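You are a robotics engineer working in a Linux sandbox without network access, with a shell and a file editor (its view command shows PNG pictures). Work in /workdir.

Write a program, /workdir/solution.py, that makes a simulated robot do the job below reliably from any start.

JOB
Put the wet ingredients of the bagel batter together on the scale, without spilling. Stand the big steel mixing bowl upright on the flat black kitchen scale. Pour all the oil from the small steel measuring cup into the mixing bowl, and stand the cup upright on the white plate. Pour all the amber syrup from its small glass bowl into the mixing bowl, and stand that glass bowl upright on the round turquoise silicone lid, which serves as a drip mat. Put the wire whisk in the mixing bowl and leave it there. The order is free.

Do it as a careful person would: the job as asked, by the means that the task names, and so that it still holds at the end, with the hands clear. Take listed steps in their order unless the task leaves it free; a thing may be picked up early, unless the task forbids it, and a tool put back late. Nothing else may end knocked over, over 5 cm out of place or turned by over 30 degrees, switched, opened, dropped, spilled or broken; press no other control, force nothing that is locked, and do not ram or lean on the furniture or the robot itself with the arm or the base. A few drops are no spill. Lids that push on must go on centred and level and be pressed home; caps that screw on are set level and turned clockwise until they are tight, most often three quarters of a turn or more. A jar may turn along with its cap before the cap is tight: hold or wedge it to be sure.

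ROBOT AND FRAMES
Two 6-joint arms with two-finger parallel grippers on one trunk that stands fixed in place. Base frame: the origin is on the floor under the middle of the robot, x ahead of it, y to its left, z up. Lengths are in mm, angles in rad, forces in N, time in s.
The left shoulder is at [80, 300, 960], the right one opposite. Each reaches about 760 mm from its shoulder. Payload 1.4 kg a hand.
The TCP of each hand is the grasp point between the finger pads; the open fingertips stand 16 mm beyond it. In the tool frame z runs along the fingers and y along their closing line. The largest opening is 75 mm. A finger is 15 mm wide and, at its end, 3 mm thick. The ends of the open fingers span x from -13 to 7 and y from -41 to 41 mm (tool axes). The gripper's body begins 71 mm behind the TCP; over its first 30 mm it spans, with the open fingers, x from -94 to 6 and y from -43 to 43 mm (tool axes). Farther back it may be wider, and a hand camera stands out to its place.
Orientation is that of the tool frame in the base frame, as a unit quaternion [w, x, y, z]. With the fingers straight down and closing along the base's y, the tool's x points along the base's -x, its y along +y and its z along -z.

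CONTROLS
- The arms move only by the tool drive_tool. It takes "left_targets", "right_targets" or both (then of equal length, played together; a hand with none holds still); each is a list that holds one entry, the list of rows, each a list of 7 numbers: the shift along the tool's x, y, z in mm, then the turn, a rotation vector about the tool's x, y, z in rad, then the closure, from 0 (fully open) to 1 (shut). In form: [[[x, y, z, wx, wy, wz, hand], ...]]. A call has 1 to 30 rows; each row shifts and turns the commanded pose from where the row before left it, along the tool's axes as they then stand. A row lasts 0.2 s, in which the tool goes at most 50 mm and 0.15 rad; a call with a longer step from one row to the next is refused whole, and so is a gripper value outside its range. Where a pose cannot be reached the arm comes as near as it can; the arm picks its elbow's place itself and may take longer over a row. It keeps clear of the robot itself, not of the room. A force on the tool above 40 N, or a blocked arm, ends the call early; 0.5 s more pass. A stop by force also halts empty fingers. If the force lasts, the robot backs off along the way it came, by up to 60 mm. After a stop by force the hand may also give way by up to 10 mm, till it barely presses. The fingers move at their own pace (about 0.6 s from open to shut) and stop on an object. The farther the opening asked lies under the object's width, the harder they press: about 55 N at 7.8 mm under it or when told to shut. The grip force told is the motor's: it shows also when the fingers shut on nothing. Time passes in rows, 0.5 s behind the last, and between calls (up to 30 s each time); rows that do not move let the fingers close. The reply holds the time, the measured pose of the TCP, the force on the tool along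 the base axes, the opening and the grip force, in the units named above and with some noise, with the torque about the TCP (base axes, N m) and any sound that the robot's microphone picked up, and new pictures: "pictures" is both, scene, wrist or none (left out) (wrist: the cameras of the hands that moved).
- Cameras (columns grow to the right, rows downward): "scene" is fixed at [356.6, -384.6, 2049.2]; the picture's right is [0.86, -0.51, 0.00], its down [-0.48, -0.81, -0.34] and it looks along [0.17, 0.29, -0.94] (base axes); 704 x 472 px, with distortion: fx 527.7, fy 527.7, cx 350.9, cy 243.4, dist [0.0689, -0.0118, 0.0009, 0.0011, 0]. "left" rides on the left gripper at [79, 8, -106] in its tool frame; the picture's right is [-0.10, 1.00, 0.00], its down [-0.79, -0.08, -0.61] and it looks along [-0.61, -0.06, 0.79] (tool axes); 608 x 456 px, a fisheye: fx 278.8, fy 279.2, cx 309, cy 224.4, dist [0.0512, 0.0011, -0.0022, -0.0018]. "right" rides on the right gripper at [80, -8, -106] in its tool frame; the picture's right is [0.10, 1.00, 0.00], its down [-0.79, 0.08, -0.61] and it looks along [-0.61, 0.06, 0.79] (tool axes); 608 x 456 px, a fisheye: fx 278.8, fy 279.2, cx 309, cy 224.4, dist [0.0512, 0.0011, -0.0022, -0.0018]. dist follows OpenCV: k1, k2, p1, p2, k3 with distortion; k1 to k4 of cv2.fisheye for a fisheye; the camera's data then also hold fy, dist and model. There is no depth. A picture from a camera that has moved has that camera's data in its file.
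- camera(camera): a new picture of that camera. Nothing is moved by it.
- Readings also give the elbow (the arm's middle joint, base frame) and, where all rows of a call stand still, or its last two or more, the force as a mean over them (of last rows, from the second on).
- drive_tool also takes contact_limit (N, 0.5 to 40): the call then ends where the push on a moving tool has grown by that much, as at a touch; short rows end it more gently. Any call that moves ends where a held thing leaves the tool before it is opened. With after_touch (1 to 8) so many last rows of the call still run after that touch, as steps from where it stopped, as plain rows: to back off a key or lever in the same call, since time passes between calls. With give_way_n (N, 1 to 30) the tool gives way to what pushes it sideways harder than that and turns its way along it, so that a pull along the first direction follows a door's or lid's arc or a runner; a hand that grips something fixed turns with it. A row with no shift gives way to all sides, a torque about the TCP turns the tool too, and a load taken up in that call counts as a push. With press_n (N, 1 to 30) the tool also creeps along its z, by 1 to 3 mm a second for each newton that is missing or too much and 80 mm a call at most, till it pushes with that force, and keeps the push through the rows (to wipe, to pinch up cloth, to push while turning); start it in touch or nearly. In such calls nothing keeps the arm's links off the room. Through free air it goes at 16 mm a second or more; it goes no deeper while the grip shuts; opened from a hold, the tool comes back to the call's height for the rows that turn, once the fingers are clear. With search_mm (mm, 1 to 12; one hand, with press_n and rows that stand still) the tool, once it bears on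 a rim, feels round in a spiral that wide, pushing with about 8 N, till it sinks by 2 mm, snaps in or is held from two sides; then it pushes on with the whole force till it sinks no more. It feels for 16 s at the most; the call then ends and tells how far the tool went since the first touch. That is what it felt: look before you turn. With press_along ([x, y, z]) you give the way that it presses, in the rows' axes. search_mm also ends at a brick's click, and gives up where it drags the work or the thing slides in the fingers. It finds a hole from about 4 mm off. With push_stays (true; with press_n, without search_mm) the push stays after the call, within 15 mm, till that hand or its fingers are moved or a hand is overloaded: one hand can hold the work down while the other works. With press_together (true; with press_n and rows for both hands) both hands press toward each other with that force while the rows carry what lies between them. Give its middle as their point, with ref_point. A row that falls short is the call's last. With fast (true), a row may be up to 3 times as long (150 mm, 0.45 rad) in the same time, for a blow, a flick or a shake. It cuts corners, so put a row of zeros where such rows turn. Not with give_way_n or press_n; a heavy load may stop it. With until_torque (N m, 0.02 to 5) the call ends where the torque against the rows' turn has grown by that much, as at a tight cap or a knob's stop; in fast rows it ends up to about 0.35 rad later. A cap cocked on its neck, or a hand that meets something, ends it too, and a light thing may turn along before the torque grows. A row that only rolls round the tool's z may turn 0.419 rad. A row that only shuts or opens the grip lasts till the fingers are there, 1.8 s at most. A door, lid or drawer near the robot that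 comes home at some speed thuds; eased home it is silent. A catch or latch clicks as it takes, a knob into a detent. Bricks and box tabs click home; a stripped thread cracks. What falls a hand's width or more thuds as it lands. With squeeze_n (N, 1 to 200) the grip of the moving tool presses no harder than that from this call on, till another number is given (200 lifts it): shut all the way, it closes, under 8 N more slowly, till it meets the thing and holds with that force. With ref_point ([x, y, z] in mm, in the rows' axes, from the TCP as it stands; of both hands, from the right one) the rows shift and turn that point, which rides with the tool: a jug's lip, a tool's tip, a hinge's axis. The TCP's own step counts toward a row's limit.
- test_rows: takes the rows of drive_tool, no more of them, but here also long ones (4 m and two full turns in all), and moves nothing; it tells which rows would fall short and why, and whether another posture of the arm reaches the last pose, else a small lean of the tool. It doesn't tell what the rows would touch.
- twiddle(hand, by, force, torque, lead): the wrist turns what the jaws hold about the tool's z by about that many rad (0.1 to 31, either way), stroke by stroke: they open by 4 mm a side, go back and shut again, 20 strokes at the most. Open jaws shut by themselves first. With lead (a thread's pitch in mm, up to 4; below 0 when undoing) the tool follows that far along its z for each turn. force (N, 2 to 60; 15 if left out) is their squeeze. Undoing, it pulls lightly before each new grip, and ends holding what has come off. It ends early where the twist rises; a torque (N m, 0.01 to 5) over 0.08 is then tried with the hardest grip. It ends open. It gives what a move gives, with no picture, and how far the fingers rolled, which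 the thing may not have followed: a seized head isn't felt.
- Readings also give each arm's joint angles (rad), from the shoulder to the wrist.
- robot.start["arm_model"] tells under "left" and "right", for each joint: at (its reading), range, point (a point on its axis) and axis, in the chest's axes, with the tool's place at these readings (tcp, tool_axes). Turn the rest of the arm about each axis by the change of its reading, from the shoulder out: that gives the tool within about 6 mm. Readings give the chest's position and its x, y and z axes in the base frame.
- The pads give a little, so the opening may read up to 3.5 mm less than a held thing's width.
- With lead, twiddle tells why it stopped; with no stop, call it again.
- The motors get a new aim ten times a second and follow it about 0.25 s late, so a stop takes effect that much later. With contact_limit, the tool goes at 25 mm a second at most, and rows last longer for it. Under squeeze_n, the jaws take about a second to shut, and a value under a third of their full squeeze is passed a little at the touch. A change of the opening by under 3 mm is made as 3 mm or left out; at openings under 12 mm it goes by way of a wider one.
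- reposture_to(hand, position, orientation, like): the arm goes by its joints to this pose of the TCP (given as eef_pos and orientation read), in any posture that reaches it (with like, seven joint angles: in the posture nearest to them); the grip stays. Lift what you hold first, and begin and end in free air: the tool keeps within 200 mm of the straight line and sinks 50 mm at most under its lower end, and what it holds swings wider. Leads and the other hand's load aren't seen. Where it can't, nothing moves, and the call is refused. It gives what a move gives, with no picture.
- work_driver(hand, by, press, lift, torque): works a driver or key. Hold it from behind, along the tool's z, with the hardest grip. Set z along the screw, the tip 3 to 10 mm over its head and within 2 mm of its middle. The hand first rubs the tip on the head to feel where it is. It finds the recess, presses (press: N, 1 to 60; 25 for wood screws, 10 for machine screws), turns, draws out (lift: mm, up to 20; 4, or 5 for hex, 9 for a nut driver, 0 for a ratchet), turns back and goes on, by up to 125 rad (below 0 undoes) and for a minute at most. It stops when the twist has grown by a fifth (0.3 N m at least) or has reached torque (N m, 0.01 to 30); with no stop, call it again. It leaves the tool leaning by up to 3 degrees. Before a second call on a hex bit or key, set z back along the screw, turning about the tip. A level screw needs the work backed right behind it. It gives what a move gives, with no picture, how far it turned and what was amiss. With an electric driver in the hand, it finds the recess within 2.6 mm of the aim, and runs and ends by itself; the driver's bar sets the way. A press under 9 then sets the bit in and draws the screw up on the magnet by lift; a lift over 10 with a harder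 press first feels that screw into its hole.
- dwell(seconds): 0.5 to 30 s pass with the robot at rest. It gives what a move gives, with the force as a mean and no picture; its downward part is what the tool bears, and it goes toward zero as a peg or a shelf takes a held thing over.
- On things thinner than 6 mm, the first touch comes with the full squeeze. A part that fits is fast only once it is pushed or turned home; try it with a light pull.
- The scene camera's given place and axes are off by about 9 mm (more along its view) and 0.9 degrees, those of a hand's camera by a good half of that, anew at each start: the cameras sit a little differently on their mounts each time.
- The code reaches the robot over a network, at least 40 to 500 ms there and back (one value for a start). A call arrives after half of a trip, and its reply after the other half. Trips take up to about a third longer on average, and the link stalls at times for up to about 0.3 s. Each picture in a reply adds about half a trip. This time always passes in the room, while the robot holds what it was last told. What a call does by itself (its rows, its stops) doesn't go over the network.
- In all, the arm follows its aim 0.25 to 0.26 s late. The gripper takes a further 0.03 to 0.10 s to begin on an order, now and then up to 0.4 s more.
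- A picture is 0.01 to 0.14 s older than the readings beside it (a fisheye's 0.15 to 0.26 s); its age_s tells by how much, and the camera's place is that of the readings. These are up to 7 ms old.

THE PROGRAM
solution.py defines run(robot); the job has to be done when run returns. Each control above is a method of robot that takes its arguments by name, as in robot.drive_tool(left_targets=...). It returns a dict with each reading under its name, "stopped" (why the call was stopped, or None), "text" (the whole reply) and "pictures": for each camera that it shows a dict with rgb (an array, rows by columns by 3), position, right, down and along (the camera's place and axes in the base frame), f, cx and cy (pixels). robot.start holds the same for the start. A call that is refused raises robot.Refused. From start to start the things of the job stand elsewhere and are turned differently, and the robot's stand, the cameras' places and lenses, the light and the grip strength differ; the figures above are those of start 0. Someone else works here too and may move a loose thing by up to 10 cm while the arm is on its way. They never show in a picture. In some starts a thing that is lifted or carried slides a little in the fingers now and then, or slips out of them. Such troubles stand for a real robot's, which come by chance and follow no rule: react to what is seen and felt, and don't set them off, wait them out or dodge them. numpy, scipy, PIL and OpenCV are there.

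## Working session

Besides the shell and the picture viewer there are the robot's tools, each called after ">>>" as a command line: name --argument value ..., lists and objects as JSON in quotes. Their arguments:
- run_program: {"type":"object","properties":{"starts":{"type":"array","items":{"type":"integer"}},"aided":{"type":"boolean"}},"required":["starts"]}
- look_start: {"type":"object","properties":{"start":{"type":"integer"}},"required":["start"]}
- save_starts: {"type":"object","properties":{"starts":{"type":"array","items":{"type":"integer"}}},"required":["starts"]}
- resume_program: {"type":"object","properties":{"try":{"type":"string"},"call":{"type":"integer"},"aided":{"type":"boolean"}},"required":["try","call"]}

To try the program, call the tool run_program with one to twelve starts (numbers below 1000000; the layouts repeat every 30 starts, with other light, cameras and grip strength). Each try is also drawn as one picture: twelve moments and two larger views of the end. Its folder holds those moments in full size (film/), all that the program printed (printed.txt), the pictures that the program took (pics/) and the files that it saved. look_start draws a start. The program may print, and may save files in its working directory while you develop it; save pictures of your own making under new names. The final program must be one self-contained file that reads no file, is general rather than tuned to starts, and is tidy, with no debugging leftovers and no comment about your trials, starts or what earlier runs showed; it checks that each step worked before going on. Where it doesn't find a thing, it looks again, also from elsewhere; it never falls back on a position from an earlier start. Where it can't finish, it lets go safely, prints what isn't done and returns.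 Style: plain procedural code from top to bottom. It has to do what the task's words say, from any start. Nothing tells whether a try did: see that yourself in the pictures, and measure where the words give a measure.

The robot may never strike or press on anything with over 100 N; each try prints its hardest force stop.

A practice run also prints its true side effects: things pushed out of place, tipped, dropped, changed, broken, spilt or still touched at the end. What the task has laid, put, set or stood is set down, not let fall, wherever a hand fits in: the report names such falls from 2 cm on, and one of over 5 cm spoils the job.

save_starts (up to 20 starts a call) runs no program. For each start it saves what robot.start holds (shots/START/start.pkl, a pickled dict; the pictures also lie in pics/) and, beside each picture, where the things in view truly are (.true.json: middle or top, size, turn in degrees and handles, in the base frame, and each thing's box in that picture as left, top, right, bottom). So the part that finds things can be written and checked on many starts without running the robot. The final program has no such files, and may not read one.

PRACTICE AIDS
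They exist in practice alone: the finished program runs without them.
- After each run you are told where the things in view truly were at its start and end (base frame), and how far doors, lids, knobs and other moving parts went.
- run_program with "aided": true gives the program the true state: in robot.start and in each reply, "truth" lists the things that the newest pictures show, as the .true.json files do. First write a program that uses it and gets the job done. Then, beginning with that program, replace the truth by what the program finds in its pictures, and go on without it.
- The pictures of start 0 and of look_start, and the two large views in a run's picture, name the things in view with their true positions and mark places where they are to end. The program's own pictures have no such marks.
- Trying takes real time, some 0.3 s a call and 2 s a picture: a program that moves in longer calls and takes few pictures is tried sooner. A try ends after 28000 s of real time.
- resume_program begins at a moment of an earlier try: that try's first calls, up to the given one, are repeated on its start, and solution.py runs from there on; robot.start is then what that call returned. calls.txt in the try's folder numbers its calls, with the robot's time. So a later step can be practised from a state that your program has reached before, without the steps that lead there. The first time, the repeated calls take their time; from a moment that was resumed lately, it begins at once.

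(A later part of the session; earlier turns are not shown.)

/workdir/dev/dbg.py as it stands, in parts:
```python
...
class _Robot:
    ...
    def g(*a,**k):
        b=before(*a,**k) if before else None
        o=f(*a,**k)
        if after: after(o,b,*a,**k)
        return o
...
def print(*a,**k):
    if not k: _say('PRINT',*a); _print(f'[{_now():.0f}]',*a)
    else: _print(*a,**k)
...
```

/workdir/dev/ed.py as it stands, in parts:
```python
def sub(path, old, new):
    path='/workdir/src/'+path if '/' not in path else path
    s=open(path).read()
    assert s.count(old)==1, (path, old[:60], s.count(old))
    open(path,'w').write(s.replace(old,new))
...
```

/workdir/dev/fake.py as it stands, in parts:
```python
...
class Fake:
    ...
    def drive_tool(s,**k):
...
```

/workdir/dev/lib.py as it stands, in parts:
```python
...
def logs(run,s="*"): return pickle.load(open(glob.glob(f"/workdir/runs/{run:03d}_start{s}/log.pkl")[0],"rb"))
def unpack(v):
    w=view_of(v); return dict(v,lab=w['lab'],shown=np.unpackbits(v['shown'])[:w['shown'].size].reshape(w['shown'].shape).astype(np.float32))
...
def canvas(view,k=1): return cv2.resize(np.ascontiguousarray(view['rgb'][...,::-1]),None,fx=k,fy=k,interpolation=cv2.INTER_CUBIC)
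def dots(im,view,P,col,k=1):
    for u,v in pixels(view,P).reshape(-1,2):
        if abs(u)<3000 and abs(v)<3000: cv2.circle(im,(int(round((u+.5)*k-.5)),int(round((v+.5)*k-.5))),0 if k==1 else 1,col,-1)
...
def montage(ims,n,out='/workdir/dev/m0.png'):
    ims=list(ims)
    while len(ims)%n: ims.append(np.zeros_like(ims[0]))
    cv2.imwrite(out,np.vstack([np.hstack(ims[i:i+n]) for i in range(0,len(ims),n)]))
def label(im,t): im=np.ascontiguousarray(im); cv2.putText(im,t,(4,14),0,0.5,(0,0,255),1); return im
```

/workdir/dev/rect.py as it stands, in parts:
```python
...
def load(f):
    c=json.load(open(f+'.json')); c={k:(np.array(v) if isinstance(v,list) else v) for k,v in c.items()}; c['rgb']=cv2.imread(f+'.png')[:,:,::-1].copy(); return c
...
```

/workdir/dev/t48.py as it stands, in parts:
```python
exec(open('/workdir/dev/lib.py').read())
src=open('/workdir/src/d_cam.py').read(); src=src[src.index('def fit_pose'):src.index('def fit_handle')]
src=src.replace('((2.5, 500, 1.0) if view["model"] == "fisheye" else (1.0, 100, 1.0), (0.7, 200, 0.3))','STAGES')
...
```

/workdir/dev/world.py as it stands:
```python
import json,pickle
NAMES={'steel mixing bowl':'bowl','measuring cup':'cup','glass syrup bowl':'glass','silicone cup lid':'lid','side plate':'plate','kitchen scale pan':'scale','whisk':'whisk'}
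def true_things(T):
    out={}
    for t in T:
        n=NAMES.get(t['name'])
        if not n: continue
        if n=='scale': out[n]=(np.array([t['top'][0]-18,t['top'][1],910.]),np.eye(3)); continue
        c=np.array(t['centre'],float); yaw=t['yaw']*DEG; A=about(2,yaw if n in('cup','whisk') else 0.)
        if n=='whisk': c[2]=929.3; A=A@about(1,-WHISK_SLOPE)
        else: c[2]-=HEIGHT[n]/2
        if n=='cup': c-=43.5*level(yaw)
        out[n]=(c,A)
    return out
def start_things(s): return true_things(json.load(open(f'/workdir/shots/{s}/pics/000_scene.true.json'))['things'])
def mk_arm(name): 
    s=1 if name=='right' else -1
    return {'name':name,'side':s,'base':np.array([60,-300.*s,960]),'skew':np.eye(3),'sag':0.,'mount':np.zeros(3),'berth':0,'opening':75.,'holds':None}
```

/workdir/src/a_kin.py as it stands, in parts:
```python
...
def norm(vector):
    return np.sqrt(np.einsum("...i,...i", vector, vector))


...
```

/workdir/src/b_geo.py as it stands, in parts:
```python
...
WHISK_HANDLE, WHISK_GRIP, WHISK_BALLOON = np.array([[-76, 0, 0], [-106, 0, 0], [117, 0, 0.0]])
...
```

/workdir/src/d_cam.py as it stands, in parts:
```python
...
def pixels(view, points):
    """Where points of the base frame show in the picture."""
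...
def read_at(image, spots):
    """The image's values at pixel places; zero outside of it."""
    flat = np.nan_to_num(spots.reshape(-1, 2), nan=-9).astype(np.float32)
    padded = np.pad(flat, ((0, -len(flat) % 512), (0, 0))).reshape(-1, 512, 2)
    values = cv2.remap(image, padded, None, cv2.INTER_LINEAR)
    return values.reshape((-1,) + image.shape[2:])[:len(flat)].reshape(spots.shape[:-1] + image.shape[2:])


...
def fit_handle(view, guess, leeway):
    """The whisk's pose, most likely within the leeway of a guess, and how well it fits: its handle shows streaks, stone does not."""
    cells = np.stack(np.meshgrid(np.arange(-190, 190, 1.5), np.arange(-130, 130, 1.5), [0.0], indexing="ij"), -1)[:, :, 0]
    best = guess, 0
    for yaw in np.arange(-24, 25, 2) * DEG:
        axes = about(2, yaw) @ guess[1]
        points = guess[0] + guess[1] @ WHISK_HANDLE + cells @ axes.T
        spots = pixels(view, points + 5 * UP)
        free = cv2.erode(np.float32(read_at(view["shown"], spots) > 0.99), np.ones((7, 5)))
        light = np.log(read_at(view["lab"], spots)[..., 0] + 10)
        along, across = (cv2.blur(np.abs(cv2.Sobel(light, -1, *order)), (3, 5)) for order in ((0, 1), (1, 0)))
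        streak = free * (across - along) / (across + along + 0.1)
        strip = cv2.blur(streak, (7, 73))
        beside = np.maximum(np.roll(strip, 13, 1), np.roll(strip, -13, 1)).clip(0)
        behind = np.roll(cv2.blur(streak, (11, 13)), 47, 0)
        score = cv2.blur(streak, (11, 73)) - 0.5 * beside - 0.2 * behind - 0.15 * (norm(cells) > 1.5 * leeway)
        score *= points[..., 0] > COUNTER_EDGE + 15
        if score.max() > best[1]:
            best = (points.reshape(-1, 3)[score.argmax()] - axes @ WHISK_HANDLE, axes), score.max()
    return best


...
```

```bash
cd /workdir; cat dev/t54.py; cat > dev/t61.py <<'E'
exec(open('/workdir/dev/lib.py').read())
# t61.py RUN START n : handle views
run,s=map(int,sys.argv[1:3]); idx=list(map(int,sys.argv[3:])); ims=[]
H=[e for e in logs(run,s) if e['kind']=='handle']
for i in idx:
    e=H[i]; v=unpack(e['view']); k=2; im=canvas(v,k)
    for p,col in ((e['guess'],(0,255,0)),(e['pose'],(0,0,255))):
        dots(im,v,p[0]+np.array([[x,y,5] for x in range(-134,-17,6) for y in(-10,10)])@p[1].T,col,k)
    ims.append(label(im,f"{e['t']:.0f} {e['score']:.2f}"))
montage(ims,1)
E
python3 dev/t61.py 35 46 0
```

```text
exec(open('/workdir/dev/lib.py').read())
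run,s=map(int,sys.argv[1:3]); ts=list(map(float,sys.argv[3:])); ims=[]
def draw(im,v,name,p,col,k):
    arcs=outline(name,apply(inverse(p[1]),v['position']-p[0])[None])[0]@p[1].T+p[0]
    dots(im,v,arcs[~np.isnan(arcs).any(-1)],col,k)
for e in logs(run,s):
    if e['kind']=='fit' and any(abs(e['t']-t)<0.6 for t in ts):
        v=unpack(e['view']); k=3
        for j in range(2):
            im=canvas(v,k)
            if j: draw(im,v,e['name'],e['guess'],(0,255,0),k); draw(im,v,e['name'],e['pose'],(0,0,255),k)
            c=(pixels(v,e['pose'][0]+UP*HEIGHT[e['name']]/2)*k).astype(int); x=int(np.clip(c[0]-400,0,608*k-800)); y=int(np.clip(c[1]-300,0,456*k-600))
            ims.append(label(im[y:y+600,x:x+800],f"{e['t']:.0f} {e['name']} {e['score']:.2f}"))
montage(ims,2)
```

View /workdir/dev/m0.png

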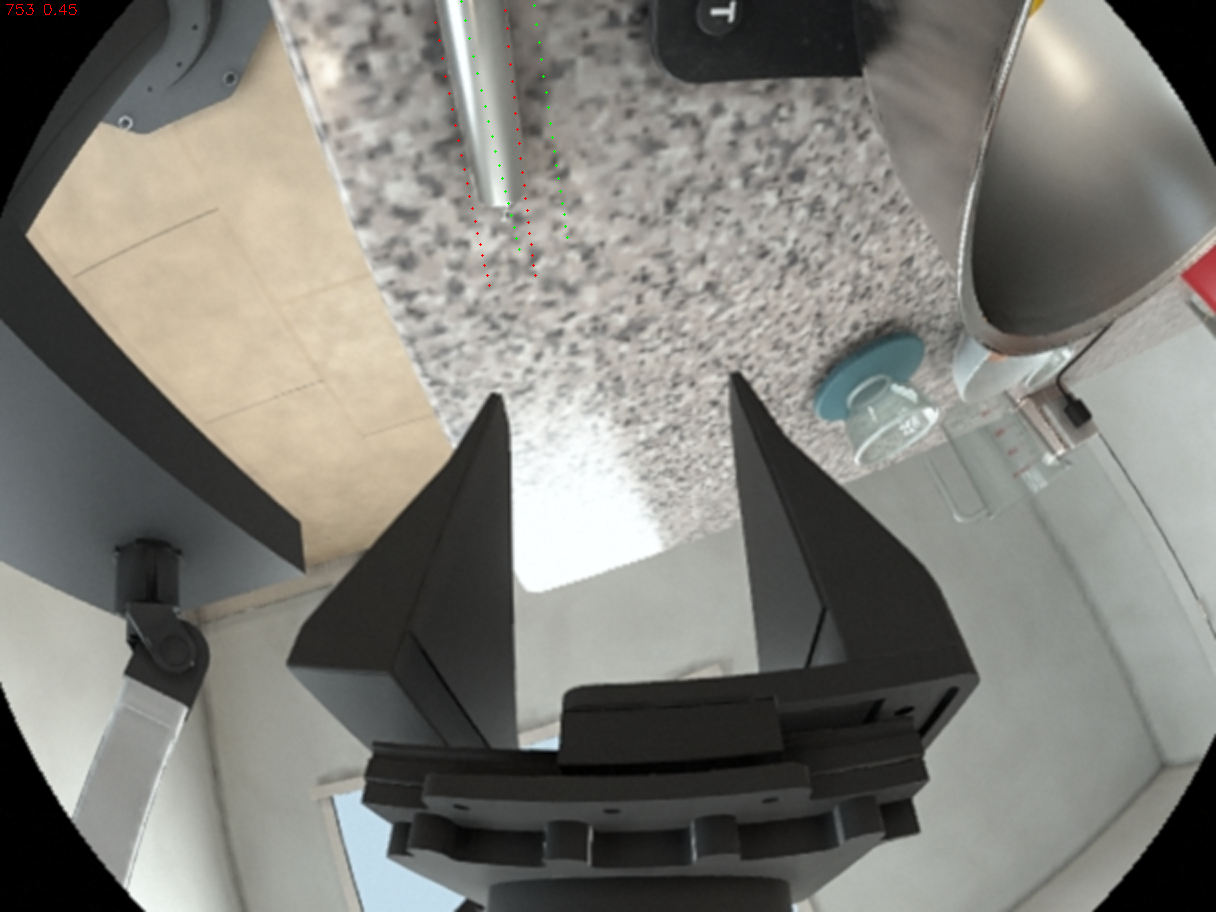

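```bash
cd /workdir; cat > dev/t62.py <<'E'
exec(open('/workdir/dev/lib.py').read())
out=[]
for f in sorted(glob.glob('/workdir/runs/0[23]*/log.pkl')):
    try: L=pickle.load(open(f,'rb'))
    except Exception as e: continue
    for e in L:
        if e['kind']=='handle' and e['truth'] and 'whisk' in e['truth']:
            out.append(dict(e,run=f.split('/')[-2]))
print(len(out), sorted({e['run'] for e in out}))
pickle.dump(out,open('/workdir/dev/handles.pkl','wb'))
for e in out:
    T=e['truth']['whisk']; g=lambda p:p[0]+p[1]@WHISK_GRIP
    v=unpack(e['view']); P=e['pose'][0]+np.array([[x,0,5] for x in range(-134,-17,4)])@e['pose'][1].T
    print(e['run'],round(e['t']),f"eye {v['position'][2]-910:.0f} vis {(read_at(v['shown'],pixels(v,P))>.99).mean():.2f} score {e['score']:.2f}",((g(e['pose'])-g(T))@T[1])[:2].round(), ((g(e['pose'])-g(e['guess']))@T[1])[:2].round())
E
python3 dev/t62.py
```

```text
112 ['023_start1', '023_start10', '023_start11', '023_start23', '023_start24', '023_start26', '023_start5', '023_start9', '029_start1', '029_start10', '029_start20', '029_start23', '029_start26', '029_start9', '031_start1', '031_start11', '031_start24', '031_start4', '031_start5', '031_start7', '034_start1', '034_start24', '034_start4', '034_start9', '035_start40', '035_start42', '035_start44', '035_start45', '035_start46', '035_start47', '035_start48', '035_start56']
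023_start1 721 eye 236 vis 1.00 score 0.70 [7. 9.] [-4. -2.]
023_start1 726 eye 179 vis 0.97 score 0.52 [5. 1.] [-85. -26.]
023_start1 750 eye 232 vis 1.00 score 0.67 [17.  9.] [13. -2.]
023_start1 755 eye 179 vis 1.00 score 0.60 [7. 4.] [-10.  -5.]
023_start1 764 eye 129 vis 1.00 score 0.49 [4. 1.] [-2. -3.]
023_start10 673 eye 234 vis 1.00 score 0.66 [ 2. -0.] [-2. -3.]
023_start10 679 eye 177 vis 1.00 score 0.62 [-0. -2.] [-3. -1.]
023_start10 689 eye 127 vis 1.00 score 0.54 [ 2. -0.] [2. 1.]
023_start11 418 eye 233 vis 1.00 score 0.69 [ 9. -5.] [14.  6.]
023_start11 422 eye 175 vis 1.00 score 0.63 [ 5. -3.] [-4.  2.]
023_start11 430 eye 124 vis 1.00 score 0.53 [ 1. -0.] [-4.  3.]
023_start23 399 eye 247 vis 1.00 score 0.68 [15. -5.] [ 9. -1.]
023_start23 404 eye 187 vis 1.00 score 0.63 [10. -2.] [-5.  3.]
023_start23 418 eye 145 vis 1.00 score 0.49 [11. -6.] [ 1. -5.]
023_start24 456 eye 242 vis 1.00 score 0.69 [5. 4.] [13.  2.]
023_start24 461 eye 182 vis 1.00 score 0.62 [1. 2.] [-4. -3.]
023_start24 470 eye 127 vis 1.00 score 0.55 [-2. -3.] [-2. -4.]
023_start26 608 eye 234 vis 1.00 score 0.67 [ 1. -3.] [ -1. -11.]
023_start26 614 eye 176 vis 1.00 score 0.63 [-1. -2.] [-3.  2.]
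023_start26 624 eye 124 vis 1.00 score 0.49 [-2. -1.] [-1.  0.]
023_start5 366 eye 177 vis 1.00 score 0.61 [-8. -6.] [-13.  -6.]
023_start5 371 eye 126 vis 1.00 score 0.62 [-7. -2.] [1. 4.]
023_start5 381 eye 81 vis 0.93 score 0.47 [-13.   3.] [-5.  5.]
023_start9 476 eye 250 vis 1.00 score 0.65 [10.  1.] [12.  0.]
023_start9 482 eye 191 vis 1.00 score 0.60 [9. 1.] [-1.  0.]
023_start9 491 eye 137 vis 1.00 score 0.47 [ 5. -1.] [-4. -3.]
029_start1 583 eye 235 vis 1.00 score 0.68 [6. 8.] [7. 9.]
029_start1 589 eye 181 vis 1.00 score 0.62 [7. 7.] [ 1. -1.]
029_start1 604 eye 129 vis 1.00 score 0.55 [6. 3.] [-1. -4.]
029_start10 553 eye 235 vis 1.00 score 0.68 [ 2. -0.] [ 1. -2.]
029_start10 559 eye 179 vis 1.00 score 0.63 [2. 1.] [-1.  2.]
029_start10 573 eye 128 vis 1.00 score 0.54 [3. 0.] [ 2. -1.]
029_start20 555 eye 214 vis 1.00 score 0.68 [-3. -4.] [ 0. -6.]
029_start20 561 eye 160 vis 1.00 score 0.61 [-0. -4.] [ 3. -0.]
029_start20 570 eye 115 vis 1.00 score 0.55 [ 2. -3.] [2. 0.]
029_start23 452 eye 246 vis 1.00 score 0.66 [15. -5.] [9. 2.]
029_start23 458 eye 186 vis 1.00 score 0.62 [13. -3.] [-3.  2.]
029_start23 465 eye 138 vis 1.00 score 0.51 [ 9. -4.] [-4. -1.]
029_start26 561 eye 233 vis 1.00 score 0.69 [ 1. -3.] [ 2. -8.]
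029_start26 567 eye 176 vis 1.00 score 0.63 [-1. -1.] [-3.  2.]
029_start26 578 eye 124 vis 1.00 score 0.52 [-1. -1.] [0. 1.]
029_start9 478 eye 253 vis 1.00 score 0.66 [8. 3.] [11.  2.]
029_start9 487 eye 194 vis 1.00 score 0.63 [7. 1.] [-1. -2.]
029_start9 499 eye 139 vis 1.00 score 0.51 [ 5. -0.] [-2. -1.]
031_start1 697 eye 235 vis 1.00 score 0.69 [6. 8.] [7. 9.]
031_start1 702 eye 178 vis 1.00 score 0.62 [7. 4.] [ 1. -4.]
031_start1 711 eye 129 vis 1.00 score 0.55 [5. 3.] [-2. -2.]
031_start11 591 eye 233 vis 1.00 score 0.70 [ 9. -5.] [14.  9.]
031_start11 596 eye 177 vis 1.00 score 0.64 [ 5. -2.] [-4.  3.]
031_start11 604 eye 124 vis 1.00 score 0.52 [ 2. -0.] [-2.  2.]
031_start24 541 eye 242 vis 1.00 score 0.67 [5. 3.] [-2. -2.]
031_start24 546 eye 180 vis 1.00 score 0.63 [-1.  1.] [-6. -1.]
031_start24 555 eye 127 vis 1.00 score 0.55 [-2. -2.] [-1. -4.]
031_start4 426 eye 243 vis 1.00 score 0.68 [ 7. -3.] [16.  4.]
031_start4 431 eye 185 vis 1.00 score 0.66 [ 8. -2.] [2. 1.]
031_start4 438 eye 130 vis 1.00 score 0.44 [ 9. -2.] [0. 1.]
031_start5 439 eye 175 vis 1.00 score 0.61 [-8. -5.] [-25.  -3.]
031_start5 444 eye 124 vis 1.00 score 0.62 [-6. -4.] [2. 2.]
031_start5 455 eye 78 vis 0.93 score 0.48 [-4.  0.] [2. 4.]
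031_start7 449 eye 243 vis 1.00 score 0.67 [1. 7.] [5. 3.]
031_start7 454 eye 182 vis 1.00 score 0.46 [4. 4.] [-76. -37.]
031_start7 479 eye 240 vis 1.00 score 0.68 [-5.  6.] [-1.  3.]
031_start7 485 eye 180 vis 1.00 score 0.62 [-2.  3.] [ 3. -3.]
031_start7 494 eye 127 vis 1.00 score 0.53 [ 5. -1.] [ 6. -4.]
034_start1 653 eye 232 vis 0.97 score 0.62 [-4. 12.] [15. 13.]
034_start1 660 eye 174 vis 0.97 score 0.62 [9. 7.] [13. -6.]
034_start1 670 eye 125 vis 1.00 score 0.54 [7. 4.] [-2. -3.]
034_start24 558 eye 241 vis 1.00 score 0.68 [6. 3.] [ 2. -2.]
034_start24 565 eye 179 vis 1.00 score 0.60 [-1.  2.] [-7. -1.]
034_start24 578 eye 123 vis 1.00 score 0.56 [-3. -1.] [-3. -3.]
034_start4 466 eye 242 vis 1.00 score 0.67 [-4. -3.] [14.  4.]
034_start4 471 eye 184 vis 1.00 score 0.67 [10. -2.] [14.  1.]
034_start4 482 eye 129 vis 1.00 score 0.47 [9. 0.] [-1.  2.]
034_start9 767 eye 249 vis 1.00 score 0.65 [8. 1.] [14.  1.]
034_start9 774 eye 192 vis 1.00 score 0.61 [8. 1.] [ 0. -1.]
034_start9 785 eye 138 vis 1.00 score 0.50 [ 5. -2.] [-4. -3.]
035_start40 630 eye 230 vis 1.00 score 0.70 [ 5. -0.] [ 3. -8.]
035_start40 637 eye 173 vis 1.00 score 0.64 [ 1. -1.] [-4. -1.]
035_start40 645 eye 125 vis 1.00 score 0.54 [2. 0.] [1. 2.]
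035_start42 477 eye 243 vis 1.00 score 0.68 [1. 2.] [-3.  3.]
035_start42 483 eye 180 vis 1.00 score 0.61 [6. 1.] [ 5. -1.]
035_start42 494 eye 125 vis 1.00 score 0.50 [4. 1.] [-3. -0.]
035_start42 533 eye 244 vis 1.00 score 0.65 [1. 3.] [-1.  6.]
035_start42 539 eye 183 vis 1.00 score 0.60 [4. 2.] [ 2. -1.]
035_start42 552 eye 127 vis 1.00 score 0.42 [3. 1.] [-1. -1.]
035_start44 465 eye 246 vis 1.00 score 0.64 [ 8. -4.] [ 10. -15.]
035_start44 471 eye 185 vis 1.00 score 0.63 [ 4. -3.] [-4.  1.]
035_start44 480 eye 131 vis 1.00 score 0.52 [ 5. -1.] [1. 3.]
035_start45 570 eye 237 vis 1.00 score 0.69 [4. 1.] [ 7. -1.]
035_start45 575 eye 179 vis 1.00 score 0.65 [6. 1.] [2. 0.]
035_start45 586 eye 126 vis 1.00 score 0.50 [ 3. -1.] [-2. -2.]
035_start46 753 eye 196 vis 1.00 score 0.45 [-28.   5.] [-17.  13.]
035_start46 786 eye 193 vis 1.00 score 0.46 [-26.   3.] [-15.  12.]
035_start46 818 eye 195 vis 0.97 score 0.46 [-28.   5.] [-17.  13.]
035_start46 852 eye 198 vis 1.00 score 0.46 [-27.   5.] [-19.  13.]
035_start46 885 eye 196 vis 1.00 score 0.47 [-24.   3.] [-16.  12.]
035_start46 920 eye 195 vis 0.97 score 0.45 [-26.   3.] [-15.  12.]
035_start47 490 eye 242 vis 1.00 score 0.72 [7. 6.] [-4.  7.]
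035_start47 497 eye 186 vis 1.00 score 0.66 [3. 2.] [-4. -4.]
035_start47 505 eye 136 vis 1.00 score 0.50 [2. 1.] [-1. -1.]
035_start48 503 eye 243 vis 1.00 score 0.68 [ 6. -2.] [ 6. -4.]
035_start48 510 eye 182 vis 1.00 score 0.65 [ 6. -3.] [ 0. -1.]
035_start48 520 eye 131 vis 1.00 score 0.52 [ 1. -2.] [-6.  0.]
035_start56 580 eye 232 vis 1.00 score 0.70 [ 1. -4.] [11. -6.]
035_start56 587 eye 178 vis 1.00 score 0.64 [ 0. -4.] [-1.  0.]
035_start56 597 eye 130 vis 1.00 score 0.53 [ 4. -2.] [3. 2.]
035_start56 636 eye 232 vis 1.00 score 0.69 [ 1. -3.] [ 4. -5.]
035_start56 642 eye 178 vis 1.00 score 0.66 [-0. -2.] [-1.  2.]
035_start56 653 eye 128 vis 1.00 score 0.52 [ 3. -2.] [ 3. -0.]
035_start56 693 eye 233 vis 1.00 score 0.69 [-0. -5.] [ 2. -7.]
035_start56 700 eye 178 vis 1.00 score 0.65 [-1. -4.] [-1.  0.]
035_start56 712 eye 128 vis 1.00 score 0.56 [ 4. -2.] [5. 2.]
```

```bash
cd /workdir; cp -r src old/v19; cat dev/ed.py; python3 - <<'E'
exec(open('/workdir/dev/ed.py').read())
sub('src/d_cam.py',"""        score = cv2.blur(streak, (11, 73)) - 0.5 * beside""","""        score = cv2.blur(streak, (11, 73)) / np.maximum(cv2.blur(free, (11, 73)), 0.6) - 0.5 * beside""")
E
cat > dev/t63.py <<'E'
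exec(open('/workdir/dev/lib.py').read())
out=pickle.load(open('/workdir/dev/handles.pkl','rb'))
k=0; prev=None
for e in out:
    T=e['truth']['whisk']; g=lambda p:p[0]+p[1]@WHISK_GRIP
    v=unpack(e['view']); eye=v['position'][2]-910
    k=0 if prev is None or prev[0]!=e['run'] or eye>prev[1]-20 else k+1
    prev=e['run'],eye
    p,s=fit_handle(v,e['guess'],(150,30,20)[k])
    d=((g(p)-g(e['pose']))@T[1])[:2]
    print(e['run'],round(e['t']),k,f"score {e['score']:.2f} -> {s:.2f}",((g(e['pose'])-g(T))@T[1])[:2].round(),'->', ((g(p)-g(T))@T[1])[:2].round(),'***' if norm(d)>3 else '')
E
time python3 dev/t63.py
```

```text
def sub(path, old, new):
    path='/workdir/src/'+path if '/' not in path else path
    s=open(path).read()
    assert s.count(old)==1, (path, old[:60], s.count(old))
    open(path,'w').write(s.replace(old,new))
def cut(path, start, end, new):
    path='/workdir/src/'+path if '/' not in path else path
    s=open(path).read(); i=s.index(start); j=s.index(end,i) if end else len(s)
    open(path,'w').write(s[:i]+new+s[j:])
023_start1 721 0 score 0.70 -> 0.70 [7. 9.] -> [7. 9.] 
023_start1 726 1 score 0.52 -> 0.61 [5. 1.] -> [-31.  -2.] ***
023_start1 750 0 score 0.67 -> 0.69 [17.  9.] -> [20.  9.] 
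023_start1 755 1 score 0.60 -> 0.60 [7. 4.] -> [7. 4.] 
023_start1 764 2 score 0.49 -> 0.50 [4. 1.] -> [9. 3.] ***
023_start10 673 0 score 0.66 -> 0.66 [ 2. -0.] -> [ 2. -0.] 
023_start10 679 1 score 0.62 -> 0.62 [-0. -2.] -> [-0. -2.] 
023_start10 689 2 score 0.54 -> 0.54 [ 2. -0.] -> [ 2. -0.] 
023_start11 418 0 score 0.69 -> 0.69 [ 9. -5.] -> [ 9. -5.] 
023_start11 422 1 score 0.63 -> 0.63 [ 5. -3.] -> [ 5. -3.] 
023_start11 430 2 score 0.53 -> 0.53 [ 1. -0.] -> [ 1. -0.] 
023_start23 399 0 score 0.68 -> 0.68 [15. -5.] -> [15. -5.] 
023_start23 404 1 score 0.63 -> 0.63 [10. -2.] -> [10. -2.] 
023_start23 418 2 score 0.49 -> 0.49 [11. -6.] -> [11. -6.] 
023_start24 456 0 score 0.69 -> 0.69 [5. 4.] -> [5. 4.] 
023_start24 461 1 score 0.62 -> 0.62 [1. 2.] -> [1. 2.] 
023_start24 470 2 score 0.55 -> 0.55 [-2. -3.] -> [-0. -2.] 
023_start26 608 0 score 0.67 -> 0.67 [ 1. -3.] -> [ 1. -3.] 
023_start26 614 1 score 0.63 -> 0.63 [-1. -2.] -> [-1. -2.] 
023_start26 624 2 score 0.49 -> 0.51 [-2. -1.] -> [12. -5.] ***
023_start5 366 0 score 0.61 -> 0.61 [-8. -6.] -> [-8. -6.] 
023_start5 371 1 score 0.62 -> 0.62 [-7. -2.] -> [-7. -2.] 
023_start5 381 2 score 0.47 -> 0.56 [-13.   3.] -> [-1.  1.] ***
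023_start9 476 0 score 0.65 -> 0.65 [10.  1.] -> [10.  1.] 
023_start9 482 1 score 0.60 -> 0.60 [9. 1.] -> [9. 1.] 
023_start9 491 2 score 0.47 -> 0.47 [ 5. -1.] -> [ 5. -1.] 
029_start1 583 0 score 0.68 -> 0.68 [6. 8.] -> [6. 8.] 
029_start1 589 1 score 0.62 -> 0.62 [7. 7.] -> [7. 7.] 
029_start1 604 2 score 0.55 -> 0.55 [6. 3.] -> [6. 3.] 
029_start10 553 0 score 0.68 -> 0.68 [ 2. -0.] -> [ 2. -0.] 
029_start10 559 1 score 0.63 -> 0.63 [2. 1.] -> [2. 1.] 
029_start10 573 2 score 0.54 -> 0.54 [3. 0.] -> [3. 0.] 
029_start20 555 0 score 0.68 -> 0.71 [-3. -4.] -> [ 4. -3.] ***
029_start20 561 1 score 0.61 -> 0.61 [-0. -4.] -> [-0. -4.] 
029_start20 570 2 score 0.55 -> 0.55 [ 2. -3.] -> [ 2. -3.] 
029_start23 452 0 score 0.66 -> 0.66 [15. -5.] -> [15. -5.] 
029_start23 458 1 score 0.62 -> 0.62 [13. -3.] -> [13. -3.] 
029_start23 465 2 score 0.51 -> 0.51 [ 9. -4.] -> [ 9. -4.] 
029_start26 561 0 score 0.69 -> 0.69 [ 1. -3.] -> [ 1. -3.] 
029_start26 567 1 score 0.63 -> 0.63 [-1. -1.] -> [-1. -1.] 
029_start26 578 2 score 0.52 -> 0.53 [-1. -1.] -> [ 5. -1.] ***
029_start9 478 0 score 0.66 -> 0.66 [8. 3.] -> [8. 3.] 
029_start9 487 1 score 0.63 -> 0.63 [7. 1.] -> [7. 1.] 
029_start9 499 2 score 0.51 -> 0.51 [ 5. -0.] -> [ 5. -0.] 
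031_start1 697 0 score 0.69 -> 0.69 [6. 8.] -> [6. 8.] 
031_start1 702 1 score 0.62 -> 0.62 [7. 4.] -> [7. 4.] 
031_start1 711 2 score 0.55 -> 0.55 [5. 3.] -> [5. 3.] 
031_start11 591 0 score 0.70 -> 0.70 [ 9. -5.] -> [ 9. -5.] 
031_start11 596 1 score 0.64 -> 0.64 [ 5. -2.] -> [ 5. -2.] 
031_start11 604 2 score 0.52 -> 0.52 [ 2. -0.] -> [ 2. -0.] 
031_start24 541 0 score 0.67 -> 0.67 [5. 3.] -> [5. 3.] 
031_start24 546 1 score 0.63 -> 0.63 [-1.  1.] -> [-1.  1.] 
031_start24 555 2 score 0.55 -> 0.55 [-2. -2.] -> [ 3. -4.] ***
031_start4 426 0 score 0.68 -> 0.68 [ 7. -3.] -> [ 7. -3.] 
031_start4 431 1 score 0.66 -> 0.66 [ 8. -2.] -> [ 8. -2.] 
031_start4 438 2 score 0.44 -> 0.48 [ 9. -2.] -> [37.  1.] ***
031_start5 439 0 score 0.61 -> 0.65 [-8. -5.] -> [-54.  -5.] ***
031_start5 444 1 score 0.62 -> 0.62 [-6. -4.] -> [-6. -4.] 
031_start5 455 2 score 0.48 -> 0.54 [-4.  0.] -> [-1.  1.] 
031_start7 449 0 score 0.67 -> 0.67 [1. 7.] -> [1. 7.] 
031_start7 454 1 score 0.46 -> 0.56 [4. 4.] -> [-39.   3.] ***
031_start7 479 0 score 0.68 -> 0.68 [-5.  6.] -> [-5.  6.] 
031_start7 485 1 score 0.62 -> 0.62 [-2.  3.] -> [-2.  3.] 
031_start7 494 2 score 0.53 -> 0.55 [ 5. -1.] -> [9. 0.] ***
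034_start1 653 0 score 0.62 -> 0.77 [-4. 12.] -> [15. 12.] ***
034_start1 660 1 score 0.62 -> 0.67 [9. 7.] -> [16.  7.] ***
034_start1 670 2 score 0.54 -> 0.54 [7. 4.] -> [7. 4.] 
034_start24 558 0 score 0.68 -> 0.68 [6. 3.] -> [6. 3.] 
034_start24 565 1 score 0.60 -> 0.60 [-1.  2.] -> [-1.  2.] 
034_start24 578 2 score 0.56 -> 0.56 [-3. -1.] -> [-0. -1.] ***
034_start4 466 0 score 0.67 -> 0.67 [-4. -3.] -> [-4. -3.] 
034_start4 471 1 score 0.67 -> 0.67 [10. -2.] -> [10. -2.] 
034_start4 482 2 score 0.47 -> 0.53 [9. 0.] -> [39.  1.] ***
034_start9 767 0 score 0.65 -> 0.65 [8. 1.] -> [8. 1.] 
034_start9 774 1 score 0.61 -> 0.61 [8. 1.] -> [8. 1.] 
034_start9 785 2 score 0.50 -> 0.50 [ 5. -2.] -> [ 5. -2.] 
035_start40 630 0 score 0.70 -> 0.70 [ 5. -0.] -> [ 5. -0.] 
035_start40 637 1 score 0.64 -> 0.64 [ 1. -1.] -> [ 1. -1.] 
035_start40 645 2 score 0.54 -> 0.54 [2. 0.] -> [2. 0.] 
035_start42 477 0 score 0.68 -> 0.68 [1. 2.] -> [1. 2.] 
035_start42 483 1 score 0.61 -> 0.61 [6. 1.] -> [6. 1.] 
035_start42 494 2 score 0.50 -> 0.50 [4. 1.] -> [4. 1.] 
035_start42 533 0 score 0.65 -> 0.65 [1. 3.] -> [1. 3.] 
035_start42 539 1 score 0.60 -> 0.60 [4. 2.] -> [4. 2.] 
035_start42 552 2 score 0.42 -> 0.47 [3. 1.] -> [33.  1.] ***
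035_start44 465 0 score 0.64 -> 0.64 [ 8. -4.] -> [ 8. -4.] 
035_start44 471 1 score 0.63 -> 0.63 [ 4. -3.] -> [ 4. -3.] 
035_start44 480 2 score 0.52 -> 0.52 [ 5. -1.] -> [ 5. -1.] 
035_start45 570 0 score 0.69 -> 0.69 [4. 1.] -> [4. 1.] 
035_start45 575 1 score 0.65 -> 0.65 [6. 1.] -> [6. 1.] 
035_start45 586 2 score 0.50 -> 0.52 [ 3. -1.] -> [11. -3.] ***
035_start46 753 0 score 0.45 -> 0.70 [-28.   5.] -> [14.  3.] ***
035_start46 786 0 score 0.46 -> 0.71 [-26.   3.] -> [16.  3.] ***
035_start46 818 0 score 0.46 -> 0.70 [-28.   5.] -> [12.  4.] ***
035_start46 852 0 score 0.46 -> 0.70 [-27.   5.] -> [15.  3.] ***
035_start46 885 0 score 0.47 -> 0.70 [-24.   3.] -> [18.  3.] ***
035_start46 920 0 score 0.45 -> 0.70 [-26.   3.] -> [13.  3.] ***
035_start47 490 0 score 0.72 -> 0.72 [7. 6.] -> [7. 6.] 
035_start47 497 1 score 0.66 -> 0.66 [3. 2.] -> [3. 2.] 
035_start47 505 2 score 0.50 -> 0.52 [2. 1.] -> [8. 1.] ***
035_start48 503 0 score 0.68 -> 0.68 [ 6. -2.] -> [ 6. -2.] 
035_start48 510 1 score 0.65 -> 0.65 [ 6. -3.] -> [ 6. -3.] 
035_start48 520 2 score 0.52 -> 0.53 [ 1. -2.] -> [35. -2.] ***
035_start56 580 0 score 0.70 -> 0.70 [ 1. -4.] -> [ 1. -4.] 
035_start56 587 1 score 0.64 -> 0.64 [ 0. -4.] -> [ 0. -4.] 
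035_start56 597 2 score 0.53 -> 0.53 [ 4. -2.] -> [ 4. -2.] 
035_start56 636 0 score 0.69 -> 0.69 [ 1. -3.] -> [ 1. -3.] 
035_start56 642 1 score 0.66 -> 0.66 [-0. -2.] -> [-0. -2.] 
035_start56 653 2 score 0.52 -> 0.52 [ 3. -2.] -> [ 3. -2.] 
035_start56 693 0 score 0.69 -> 0.69 [-0. -5.] -> [-0. -5.] 
035_start56 700 1 score 0.65 -> 0.65 [-1. -4.] -> [-1. -4.] 
035_start56 712 2 score 0.56 -> 0.56 [ 4. -2.] -> [ 4. -2.] 
real	0m20.990s
user	0m20.791s
sys	0m0.541s
```

```bash
cd /workdir; cp old/v19/d_cam.py src/; python3 - <<'E'
exec(open('/workdir/dev/ed.py').read())
sub('src/d_cam.py',"""        score = cv2.blur(streak, (11, 73)) - 0.5 * beside""","""        score = cv2.blur(streak + 0.28 * (1 - free), (11, 73)) - 0.5 * beside""")
E
python3 dev/t63.py | awk '/\*\*\*/{print} {s[$3]=s[$3]" "$7} END{for(k in s) print k, s[k]}'
```

```text
023_start1 764 2 score 0.49 -> 0.49 [4. 1.] -> [9. 3.] ***
023_start5 381 2 score 0.47 -> 0.51 [-13.   3.] -> [-2.  1.] ***
029_start20 555 0 score 0.68 -> 0.69 [-3. -4.] -> [-0. -4.] ***
029_start26 578 2 score 0.52 -> 0.52 [-1. -1.] -> [ 4. -1.] ***
031_start4 438 2 score 0.44 -> 0.45 [ 9. -2.] -> [15. -3.] ***
031_start7 454 1 score 0.46 -> 0.47 [4. 4.] -> [-4.  3.] ***
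031_start7 494 2 score 0.53 -> 0.54 [ 5. -1.] -> [8. 0.] ***
034_start1 653 0 score 0.62 -> 0.66 [-4. 12.] -> [12. 12.] ***
034_start4 482 2 score 0.47 -> 0.48 [9. 0.] -> [13.  1.] ***
035_start45 586 2 score 0.50 -> 0.50 [ 3. -1.] -> [ 8. -3.] ***
035_start46 753 0 score 0.45 -> 0.53 [-28.   5.] -> [11.  4.] ***
035_start46 786 0 score 0.46 -> 0.53 [-26.   3.] -> [12.  4.] ***
035_start46 818 0 score 0.46 -> 0.53 [-28.   5.] -> [11.  4.] ***
035_start46 852 0 score 0.46 -> 0.53 [-27.   5.] -> [12.  4.] ***
035_start46 885 0 score 0.47 -> 0.54 [-24.   3.] -> [12.  4.] ***
035_start46 920 0 score 0.45 -> 0.52 [-26.   3.] -> [12.  2.] ***
0  0.70 0.68 0.66 0.69 0.68 0.69 0.67 0.61 0.65 0.68 0.68 0.69 0.66 0.69 0.66 0.69 0.70 0.67 0.68 0.61 0.67 0.68 0.66 0.68 0.67 0.65 0.70 0.68 0.65 0.64 0.69 0.53 0.53 0.53 0.53 0.54 0.52 0.72 0.68 0.70 0.69 0.69
1  0.53 0.60 0.62 0.63 0.63 0.62 0.63 0.62 0.60 0.62 0.63 0.61 0.62 0.63 0.63 0.62 0.64 0.63 0.66 0.62 0.47 0.62 0.63 0.60 0.67 0.61 0.64 0.61 0.60 0.63 0.65 0.66 0.65 0.64 0.66 0.65
2  0.49 0.54 0.53 0.49 0.55 0.49 0.51 0.47 0.55 0.54 0.55 0.51 0.52 0.51 0.55 0.52 0.55 0.45 0.51 0.54 0.54 0.56 0.48 0.50 0.54 0.50 0.43 0.52 0.50 0.50 0.52 0.53 0.52 0.56
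```

```bash
cd /workdir; sed -n 20,36p runs/035_start45/calls.txt | cut -c1-260; ls runs/035_start45 runs/035_start45/pics | head -40; for f in runs/03[1-5]_start*/dbg.txt; do echo -n "$(echo $f | cut -d/ -f2): "; grep -a "hold bowl" $f | awk '{for(i=1;i<=NF;i++) if($i=="w") printf "%s/%s/%s ", $(i-1),$(i+1),$(i+3)}'; echo; done
```

```text
20 79.7 s drive_tool
21 80.6 s drive_tool
22 82.4 s drive_tool
23 83.6 s drive_tool
24 84.6 s drive_tool
25 85.5 s drive_tool
26 87.5 s drive_tool
27 90.6 s drive_tool
28 91.4 s drive_tool
29 95.5 s camera
30 96.0 s camera
31 101.7 s drive_tool
32 103.6 s drive_tool
33 105.1 s drive_tool
34 105.9 s reposture_to
35 107.8 s drive_tool
36 110.2 s drive_tool
runs/035_start45:
calls.txt
dbg.txt
film
film.png
log.pkl
pics
printed.txt
solution.py

runs/035_start45/pics:
000_left.json
000_left.png
000_right.json
000_right.png
000_scene.json
000_scene.png
004_left.json
004_left.png
010_right.json
010_right.png
013_scene.json
013_scene.png
014_scene.json
014_scene.png
019_scene.json
019_scene.png
020_right.json
020_right.png
024_scene.json
024_scene.png
035_right.json
035_right.png
036_scene.json
036_scene.png
037_scene.json
037_scene.png
049_scene.json
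049_scene.png
053_left.json
031_start1: 0.50/6.8/17 0.57/6.8/15 0.68/6.7/13 0.62/6.7/18 
031_start11: 0.67/13.2/29 0.67/13.2/31 0.64/14.0/22 0.57/14.0/21 0.64/12.6/26 0.67/12.6/25 
031_start24: 0.65/6.9/17 0.65/6.9/10 0.56/14.3/24 0.64/14.3/29 
031_start4: 0.62/12.9/26 0.60/12.9/26 0.66/5.6/11 0.61/5.6/20 
031_start5: 0.73/7.5/14 0.68/7.5/15 
031_start7: 0.63/7.5/14 0.63/7.5/11 
034_start1: 0.69/7.4/15 0.64/7.4/25 0.52/17.7/31 0.58/17.7/31 0.62/7.8/25 0.59/7.8/16 
034_start24: 0.62/6.0/16 0.64/6.0/22 0.69/7.1/26 0.61/7.1/34 
034_start4: 0.53/13.2/24 0.66/13.2/23 
034_start9: 0.61/12.9/27 0.68/12.9/28 0.64/12.9/26 0.61/12.9/26 0.57/12.8/25 0.64/12.8/25 
035_start40: 0.65/7.2/17 0.48/7.2/9 0.57/7.6/20 0.54/7.6/12 0.61/6.5/26 0.68/6.5/27 
035_start42: 0.57/6.7/23 0.63/6.2/17 
035_start44: 0.66/6.8/20 0.65/6.8/22 
035_start45: 0.22/2.0/24 0.61/12.5/18 0.63/12.5/23 
035_start46: 0.56/13.5/23 0.58/13.5/21 0.64/5.9/15 0.64/5.9/12 
035_start47: 0.59/12.5/24 0.66/12.5/24 
035_start48: 0.67/6.0/27 0.63/6.2/27 
035_start56: 0.63/13.0/30 0.65/13.0/29 0.67/7.2/20 0.63/7.2/18 
```

```bash
cd /workdir; cat > dev/t64.py <<'E'
exec(open('/workdir/dev/lib.py').read())
L=logs(35,45); ims=[]
for e in L:
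    if e['kind']=='scene' and 85<e['t']<97:
        v=unpack(e['view']); im=canvas(v,2); c=(pixels(v,np.array([490,-280,1000.]))*2).astype(int)
        x=int(np.clip(c[0]-304,0,im.shape[1]-608)); y=int(np.clip(c[1]-228,0,im.shape[0]-456)); ims.append(label(im[y:y+456,x:x+608],f"{e['t']:.0f}")); print(e['readings']['right_grip_width'],e['readings']['right_wrist_force'],e['readings']['right_eef_pos'],e['truth']['bowl'][0])
    if e['kind']=='fit' and e['t']<97:
        v=unpack(e['view']); ims.append(label(canvas(v,1),f"{e['t']:.0f}"))
montage(ims,2)
E
python3 dev/t64.py
```

```text
2.0 [-1.7, -3.0, -2.8] [461.5, -173.8, 1127.7] [ 476.  -247.   929.5]
2.0 [-1.7, -3.0, -2.8] [461.5, -173.8, 1127.7] [ 476.  -247.   929.5]
```

View /workdir/dev/m0.png

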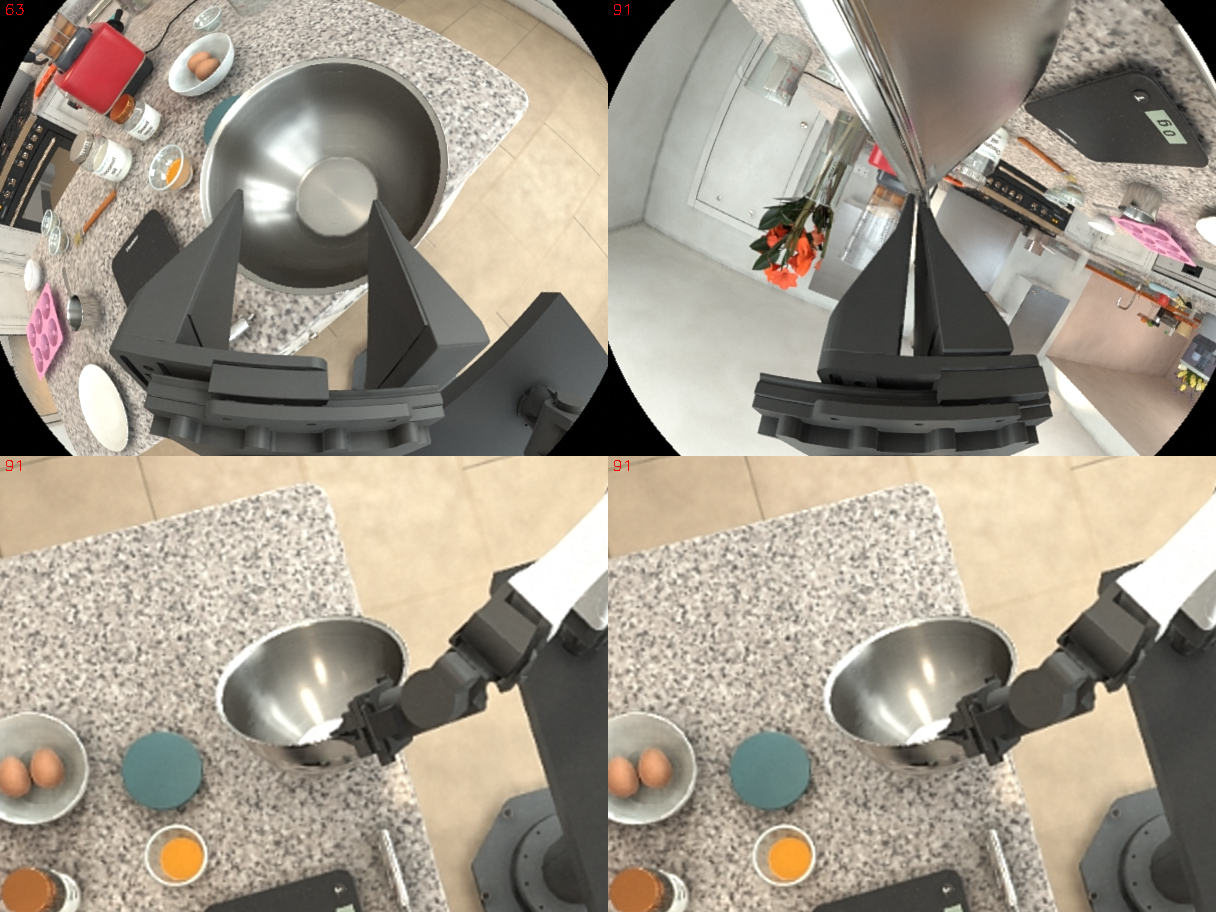

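```bash
cd /workdir; cat > solution.py <<'E'
def run(robot):
    s=robot.start
    print(s['time'],s['right_grip_width'],s['right_eef_pos'],s['right_gripper_force'])
    r=robot.drive_tool(right_targets=[[[0,0,0,0,0,0,1]]],pictures='both')
    print(r['right_grip_width'],[t for t in r['truth'] if 'bowl' in t['name']])
E
```

```text
(no output)
```

>>> resume_program --try "035_start45" --call 26 --aided true

```text
start 45: the program ran to its end; ended at 88 s after 1 calls; force stops 0; side effects: mixing bowl is still touched; picture: runs/036_start45/film.png
truly, at the start (base frame, mm): steel mixing bowl middle [488.0, -287.0, 972.0], turned -170.0 degrees; kitchen scale pan top [628.0, 40.0, 928.0], turned -90.0 degrees; measuring cup middle [732.0, 260.0, 936.0], turned 0.0 degrees; side plate middle [504.0, 365.0, 920.0], turned 9.0 degrees; glass syrup bowl middle [725.0, -119.0, 935.0], turned -37.0 degrees; silicone cup lid middle [720.0, -250.0, 920.0], turned -90.0 degrees; whisk middle [440.0, 50.0, 937.0], turned 90.0 degrees; kitchen scale tare button middle [524.0, -15.0, 929.0], slid to -0.0 (shut 0.0, open 2.0); kitchen scale middle [610.0, 40.0, 919.0], turned -90.0 degrees; baking unit top drawer middle [609.0, 350.0, 723.0], slid to 0.0 (shut 0.0, open 380.0)
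truly, at the end (base frame, mm): steel mixing bowl middle [493.0, -287.0, 974.0], turned -168.0 degrees; kitchen scale pan top [628.0, 40.0, 928.0], turned -90.0 degrees; measuring cup middle [732.0, 260.0, 936.0], turned 0.0 degrees; side plate middle [504.0, 365.0, 920.0], turned 9.0 degrees; glass syrup bowl middle [725.0, -119.0, 935.0], turned -37.0 degrees; silicone cup lid middle [720.0, -250.0, 920.0], turned -90.0 degrees; whisk middle [440.0, 50.0, 937.0], turned 90.0 degrees; kitchen scale tare button middle [524.0, -15.0, 929.0], slid to -0.0 (shut 0.0, open 2.0); kitchen scale middle [610.0, 40.0, 919.0], turned -90.0 degrees; bowl cupboard drawer middle [609.0, -275.0, 734.0], slid to 0.0 (shut 0.0, open 380.0); egg middle [870.0, -292.0, 936.0], turned 167.0 degrees; egg bowl middle [885.0, -290.0, 935.0], turned -90.0 degrees; lid middle [910.0, -115.0, 1004.0], turned -90.0 degrees; seed mix jar middle [910.0, -115.0, 959.0], turned -90.0 degrees
truly, parts that move: kitchen scale tare button slides from 0 (shut) to 2 (open) mm: -0 at the start, -0 to -0 on the way, -0 at the end; baking unit top drawer slides from 0 (shut) to 380 (open) mm: 0 at the start, 0 to 0 on the way, 0 at the end; bowl cupboard drawer slides from 0 (shut) to 380 (open) mm: 0 at the start, 0 to 0 on the way, 0 at the end
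87.5 6.2 [476.1, -164.8, 1026.0] 57.8
6.2 [{'name': 'steel mixing bowl', 'centre': [493.0, -287.0, 974.0], 'size': [260.0, 256.0, 125.0], 'yaw': -168.0, 'tilt': 2, 'foot_top_z': [906.0, 1042.0]}, {'name': 'glass syrup bowl', 'centre': [725.0, -119.0, 935.0], 'size': [84.0, 84.0, 50.0], 'yaw': -37.0, 'tilt': 0, 'foot_top_z': [910.0, 960.0]}, {'name': 'bowl cupboard drawer', 'centre': [609.0, -275.0, 734.0], 'handles': [[387.0, -275.0, 761.0]], 'moves': 'slides', 'axis': [-1.0, 0.0, 0.0], 'now': 0.0, 'shut_open': [0.0, 380.0]}, {'name': 'egg bowl', 'centre': [885.0, -290.0, 935.0], 'size': [156.0, 156.0, 51.0], 'yaw': -90.0, 'tilt': 0, 'foot_top_z': [910.0, 961.0]}]
```

```bash
cd /workdir; ls runs/036_start45/pics; python3 - <<'E'
import cv2,glob
f=sorted(glob.glob('/workdir/runs/036_start45/pics/*right.png'))[-1]; print(f)
im=cv2.imread(f); cv2.imwrite('/workdir/dev/m0.png',cv2.resize(im,None,fx=2,fy=2,interpolation=cv2.INTER_CUBIC))
E
```

```text
036_right.json
036_right.png
036_scene.json
036_scene.png
/workdir/runs/036_start45/pics/036_right.png
```

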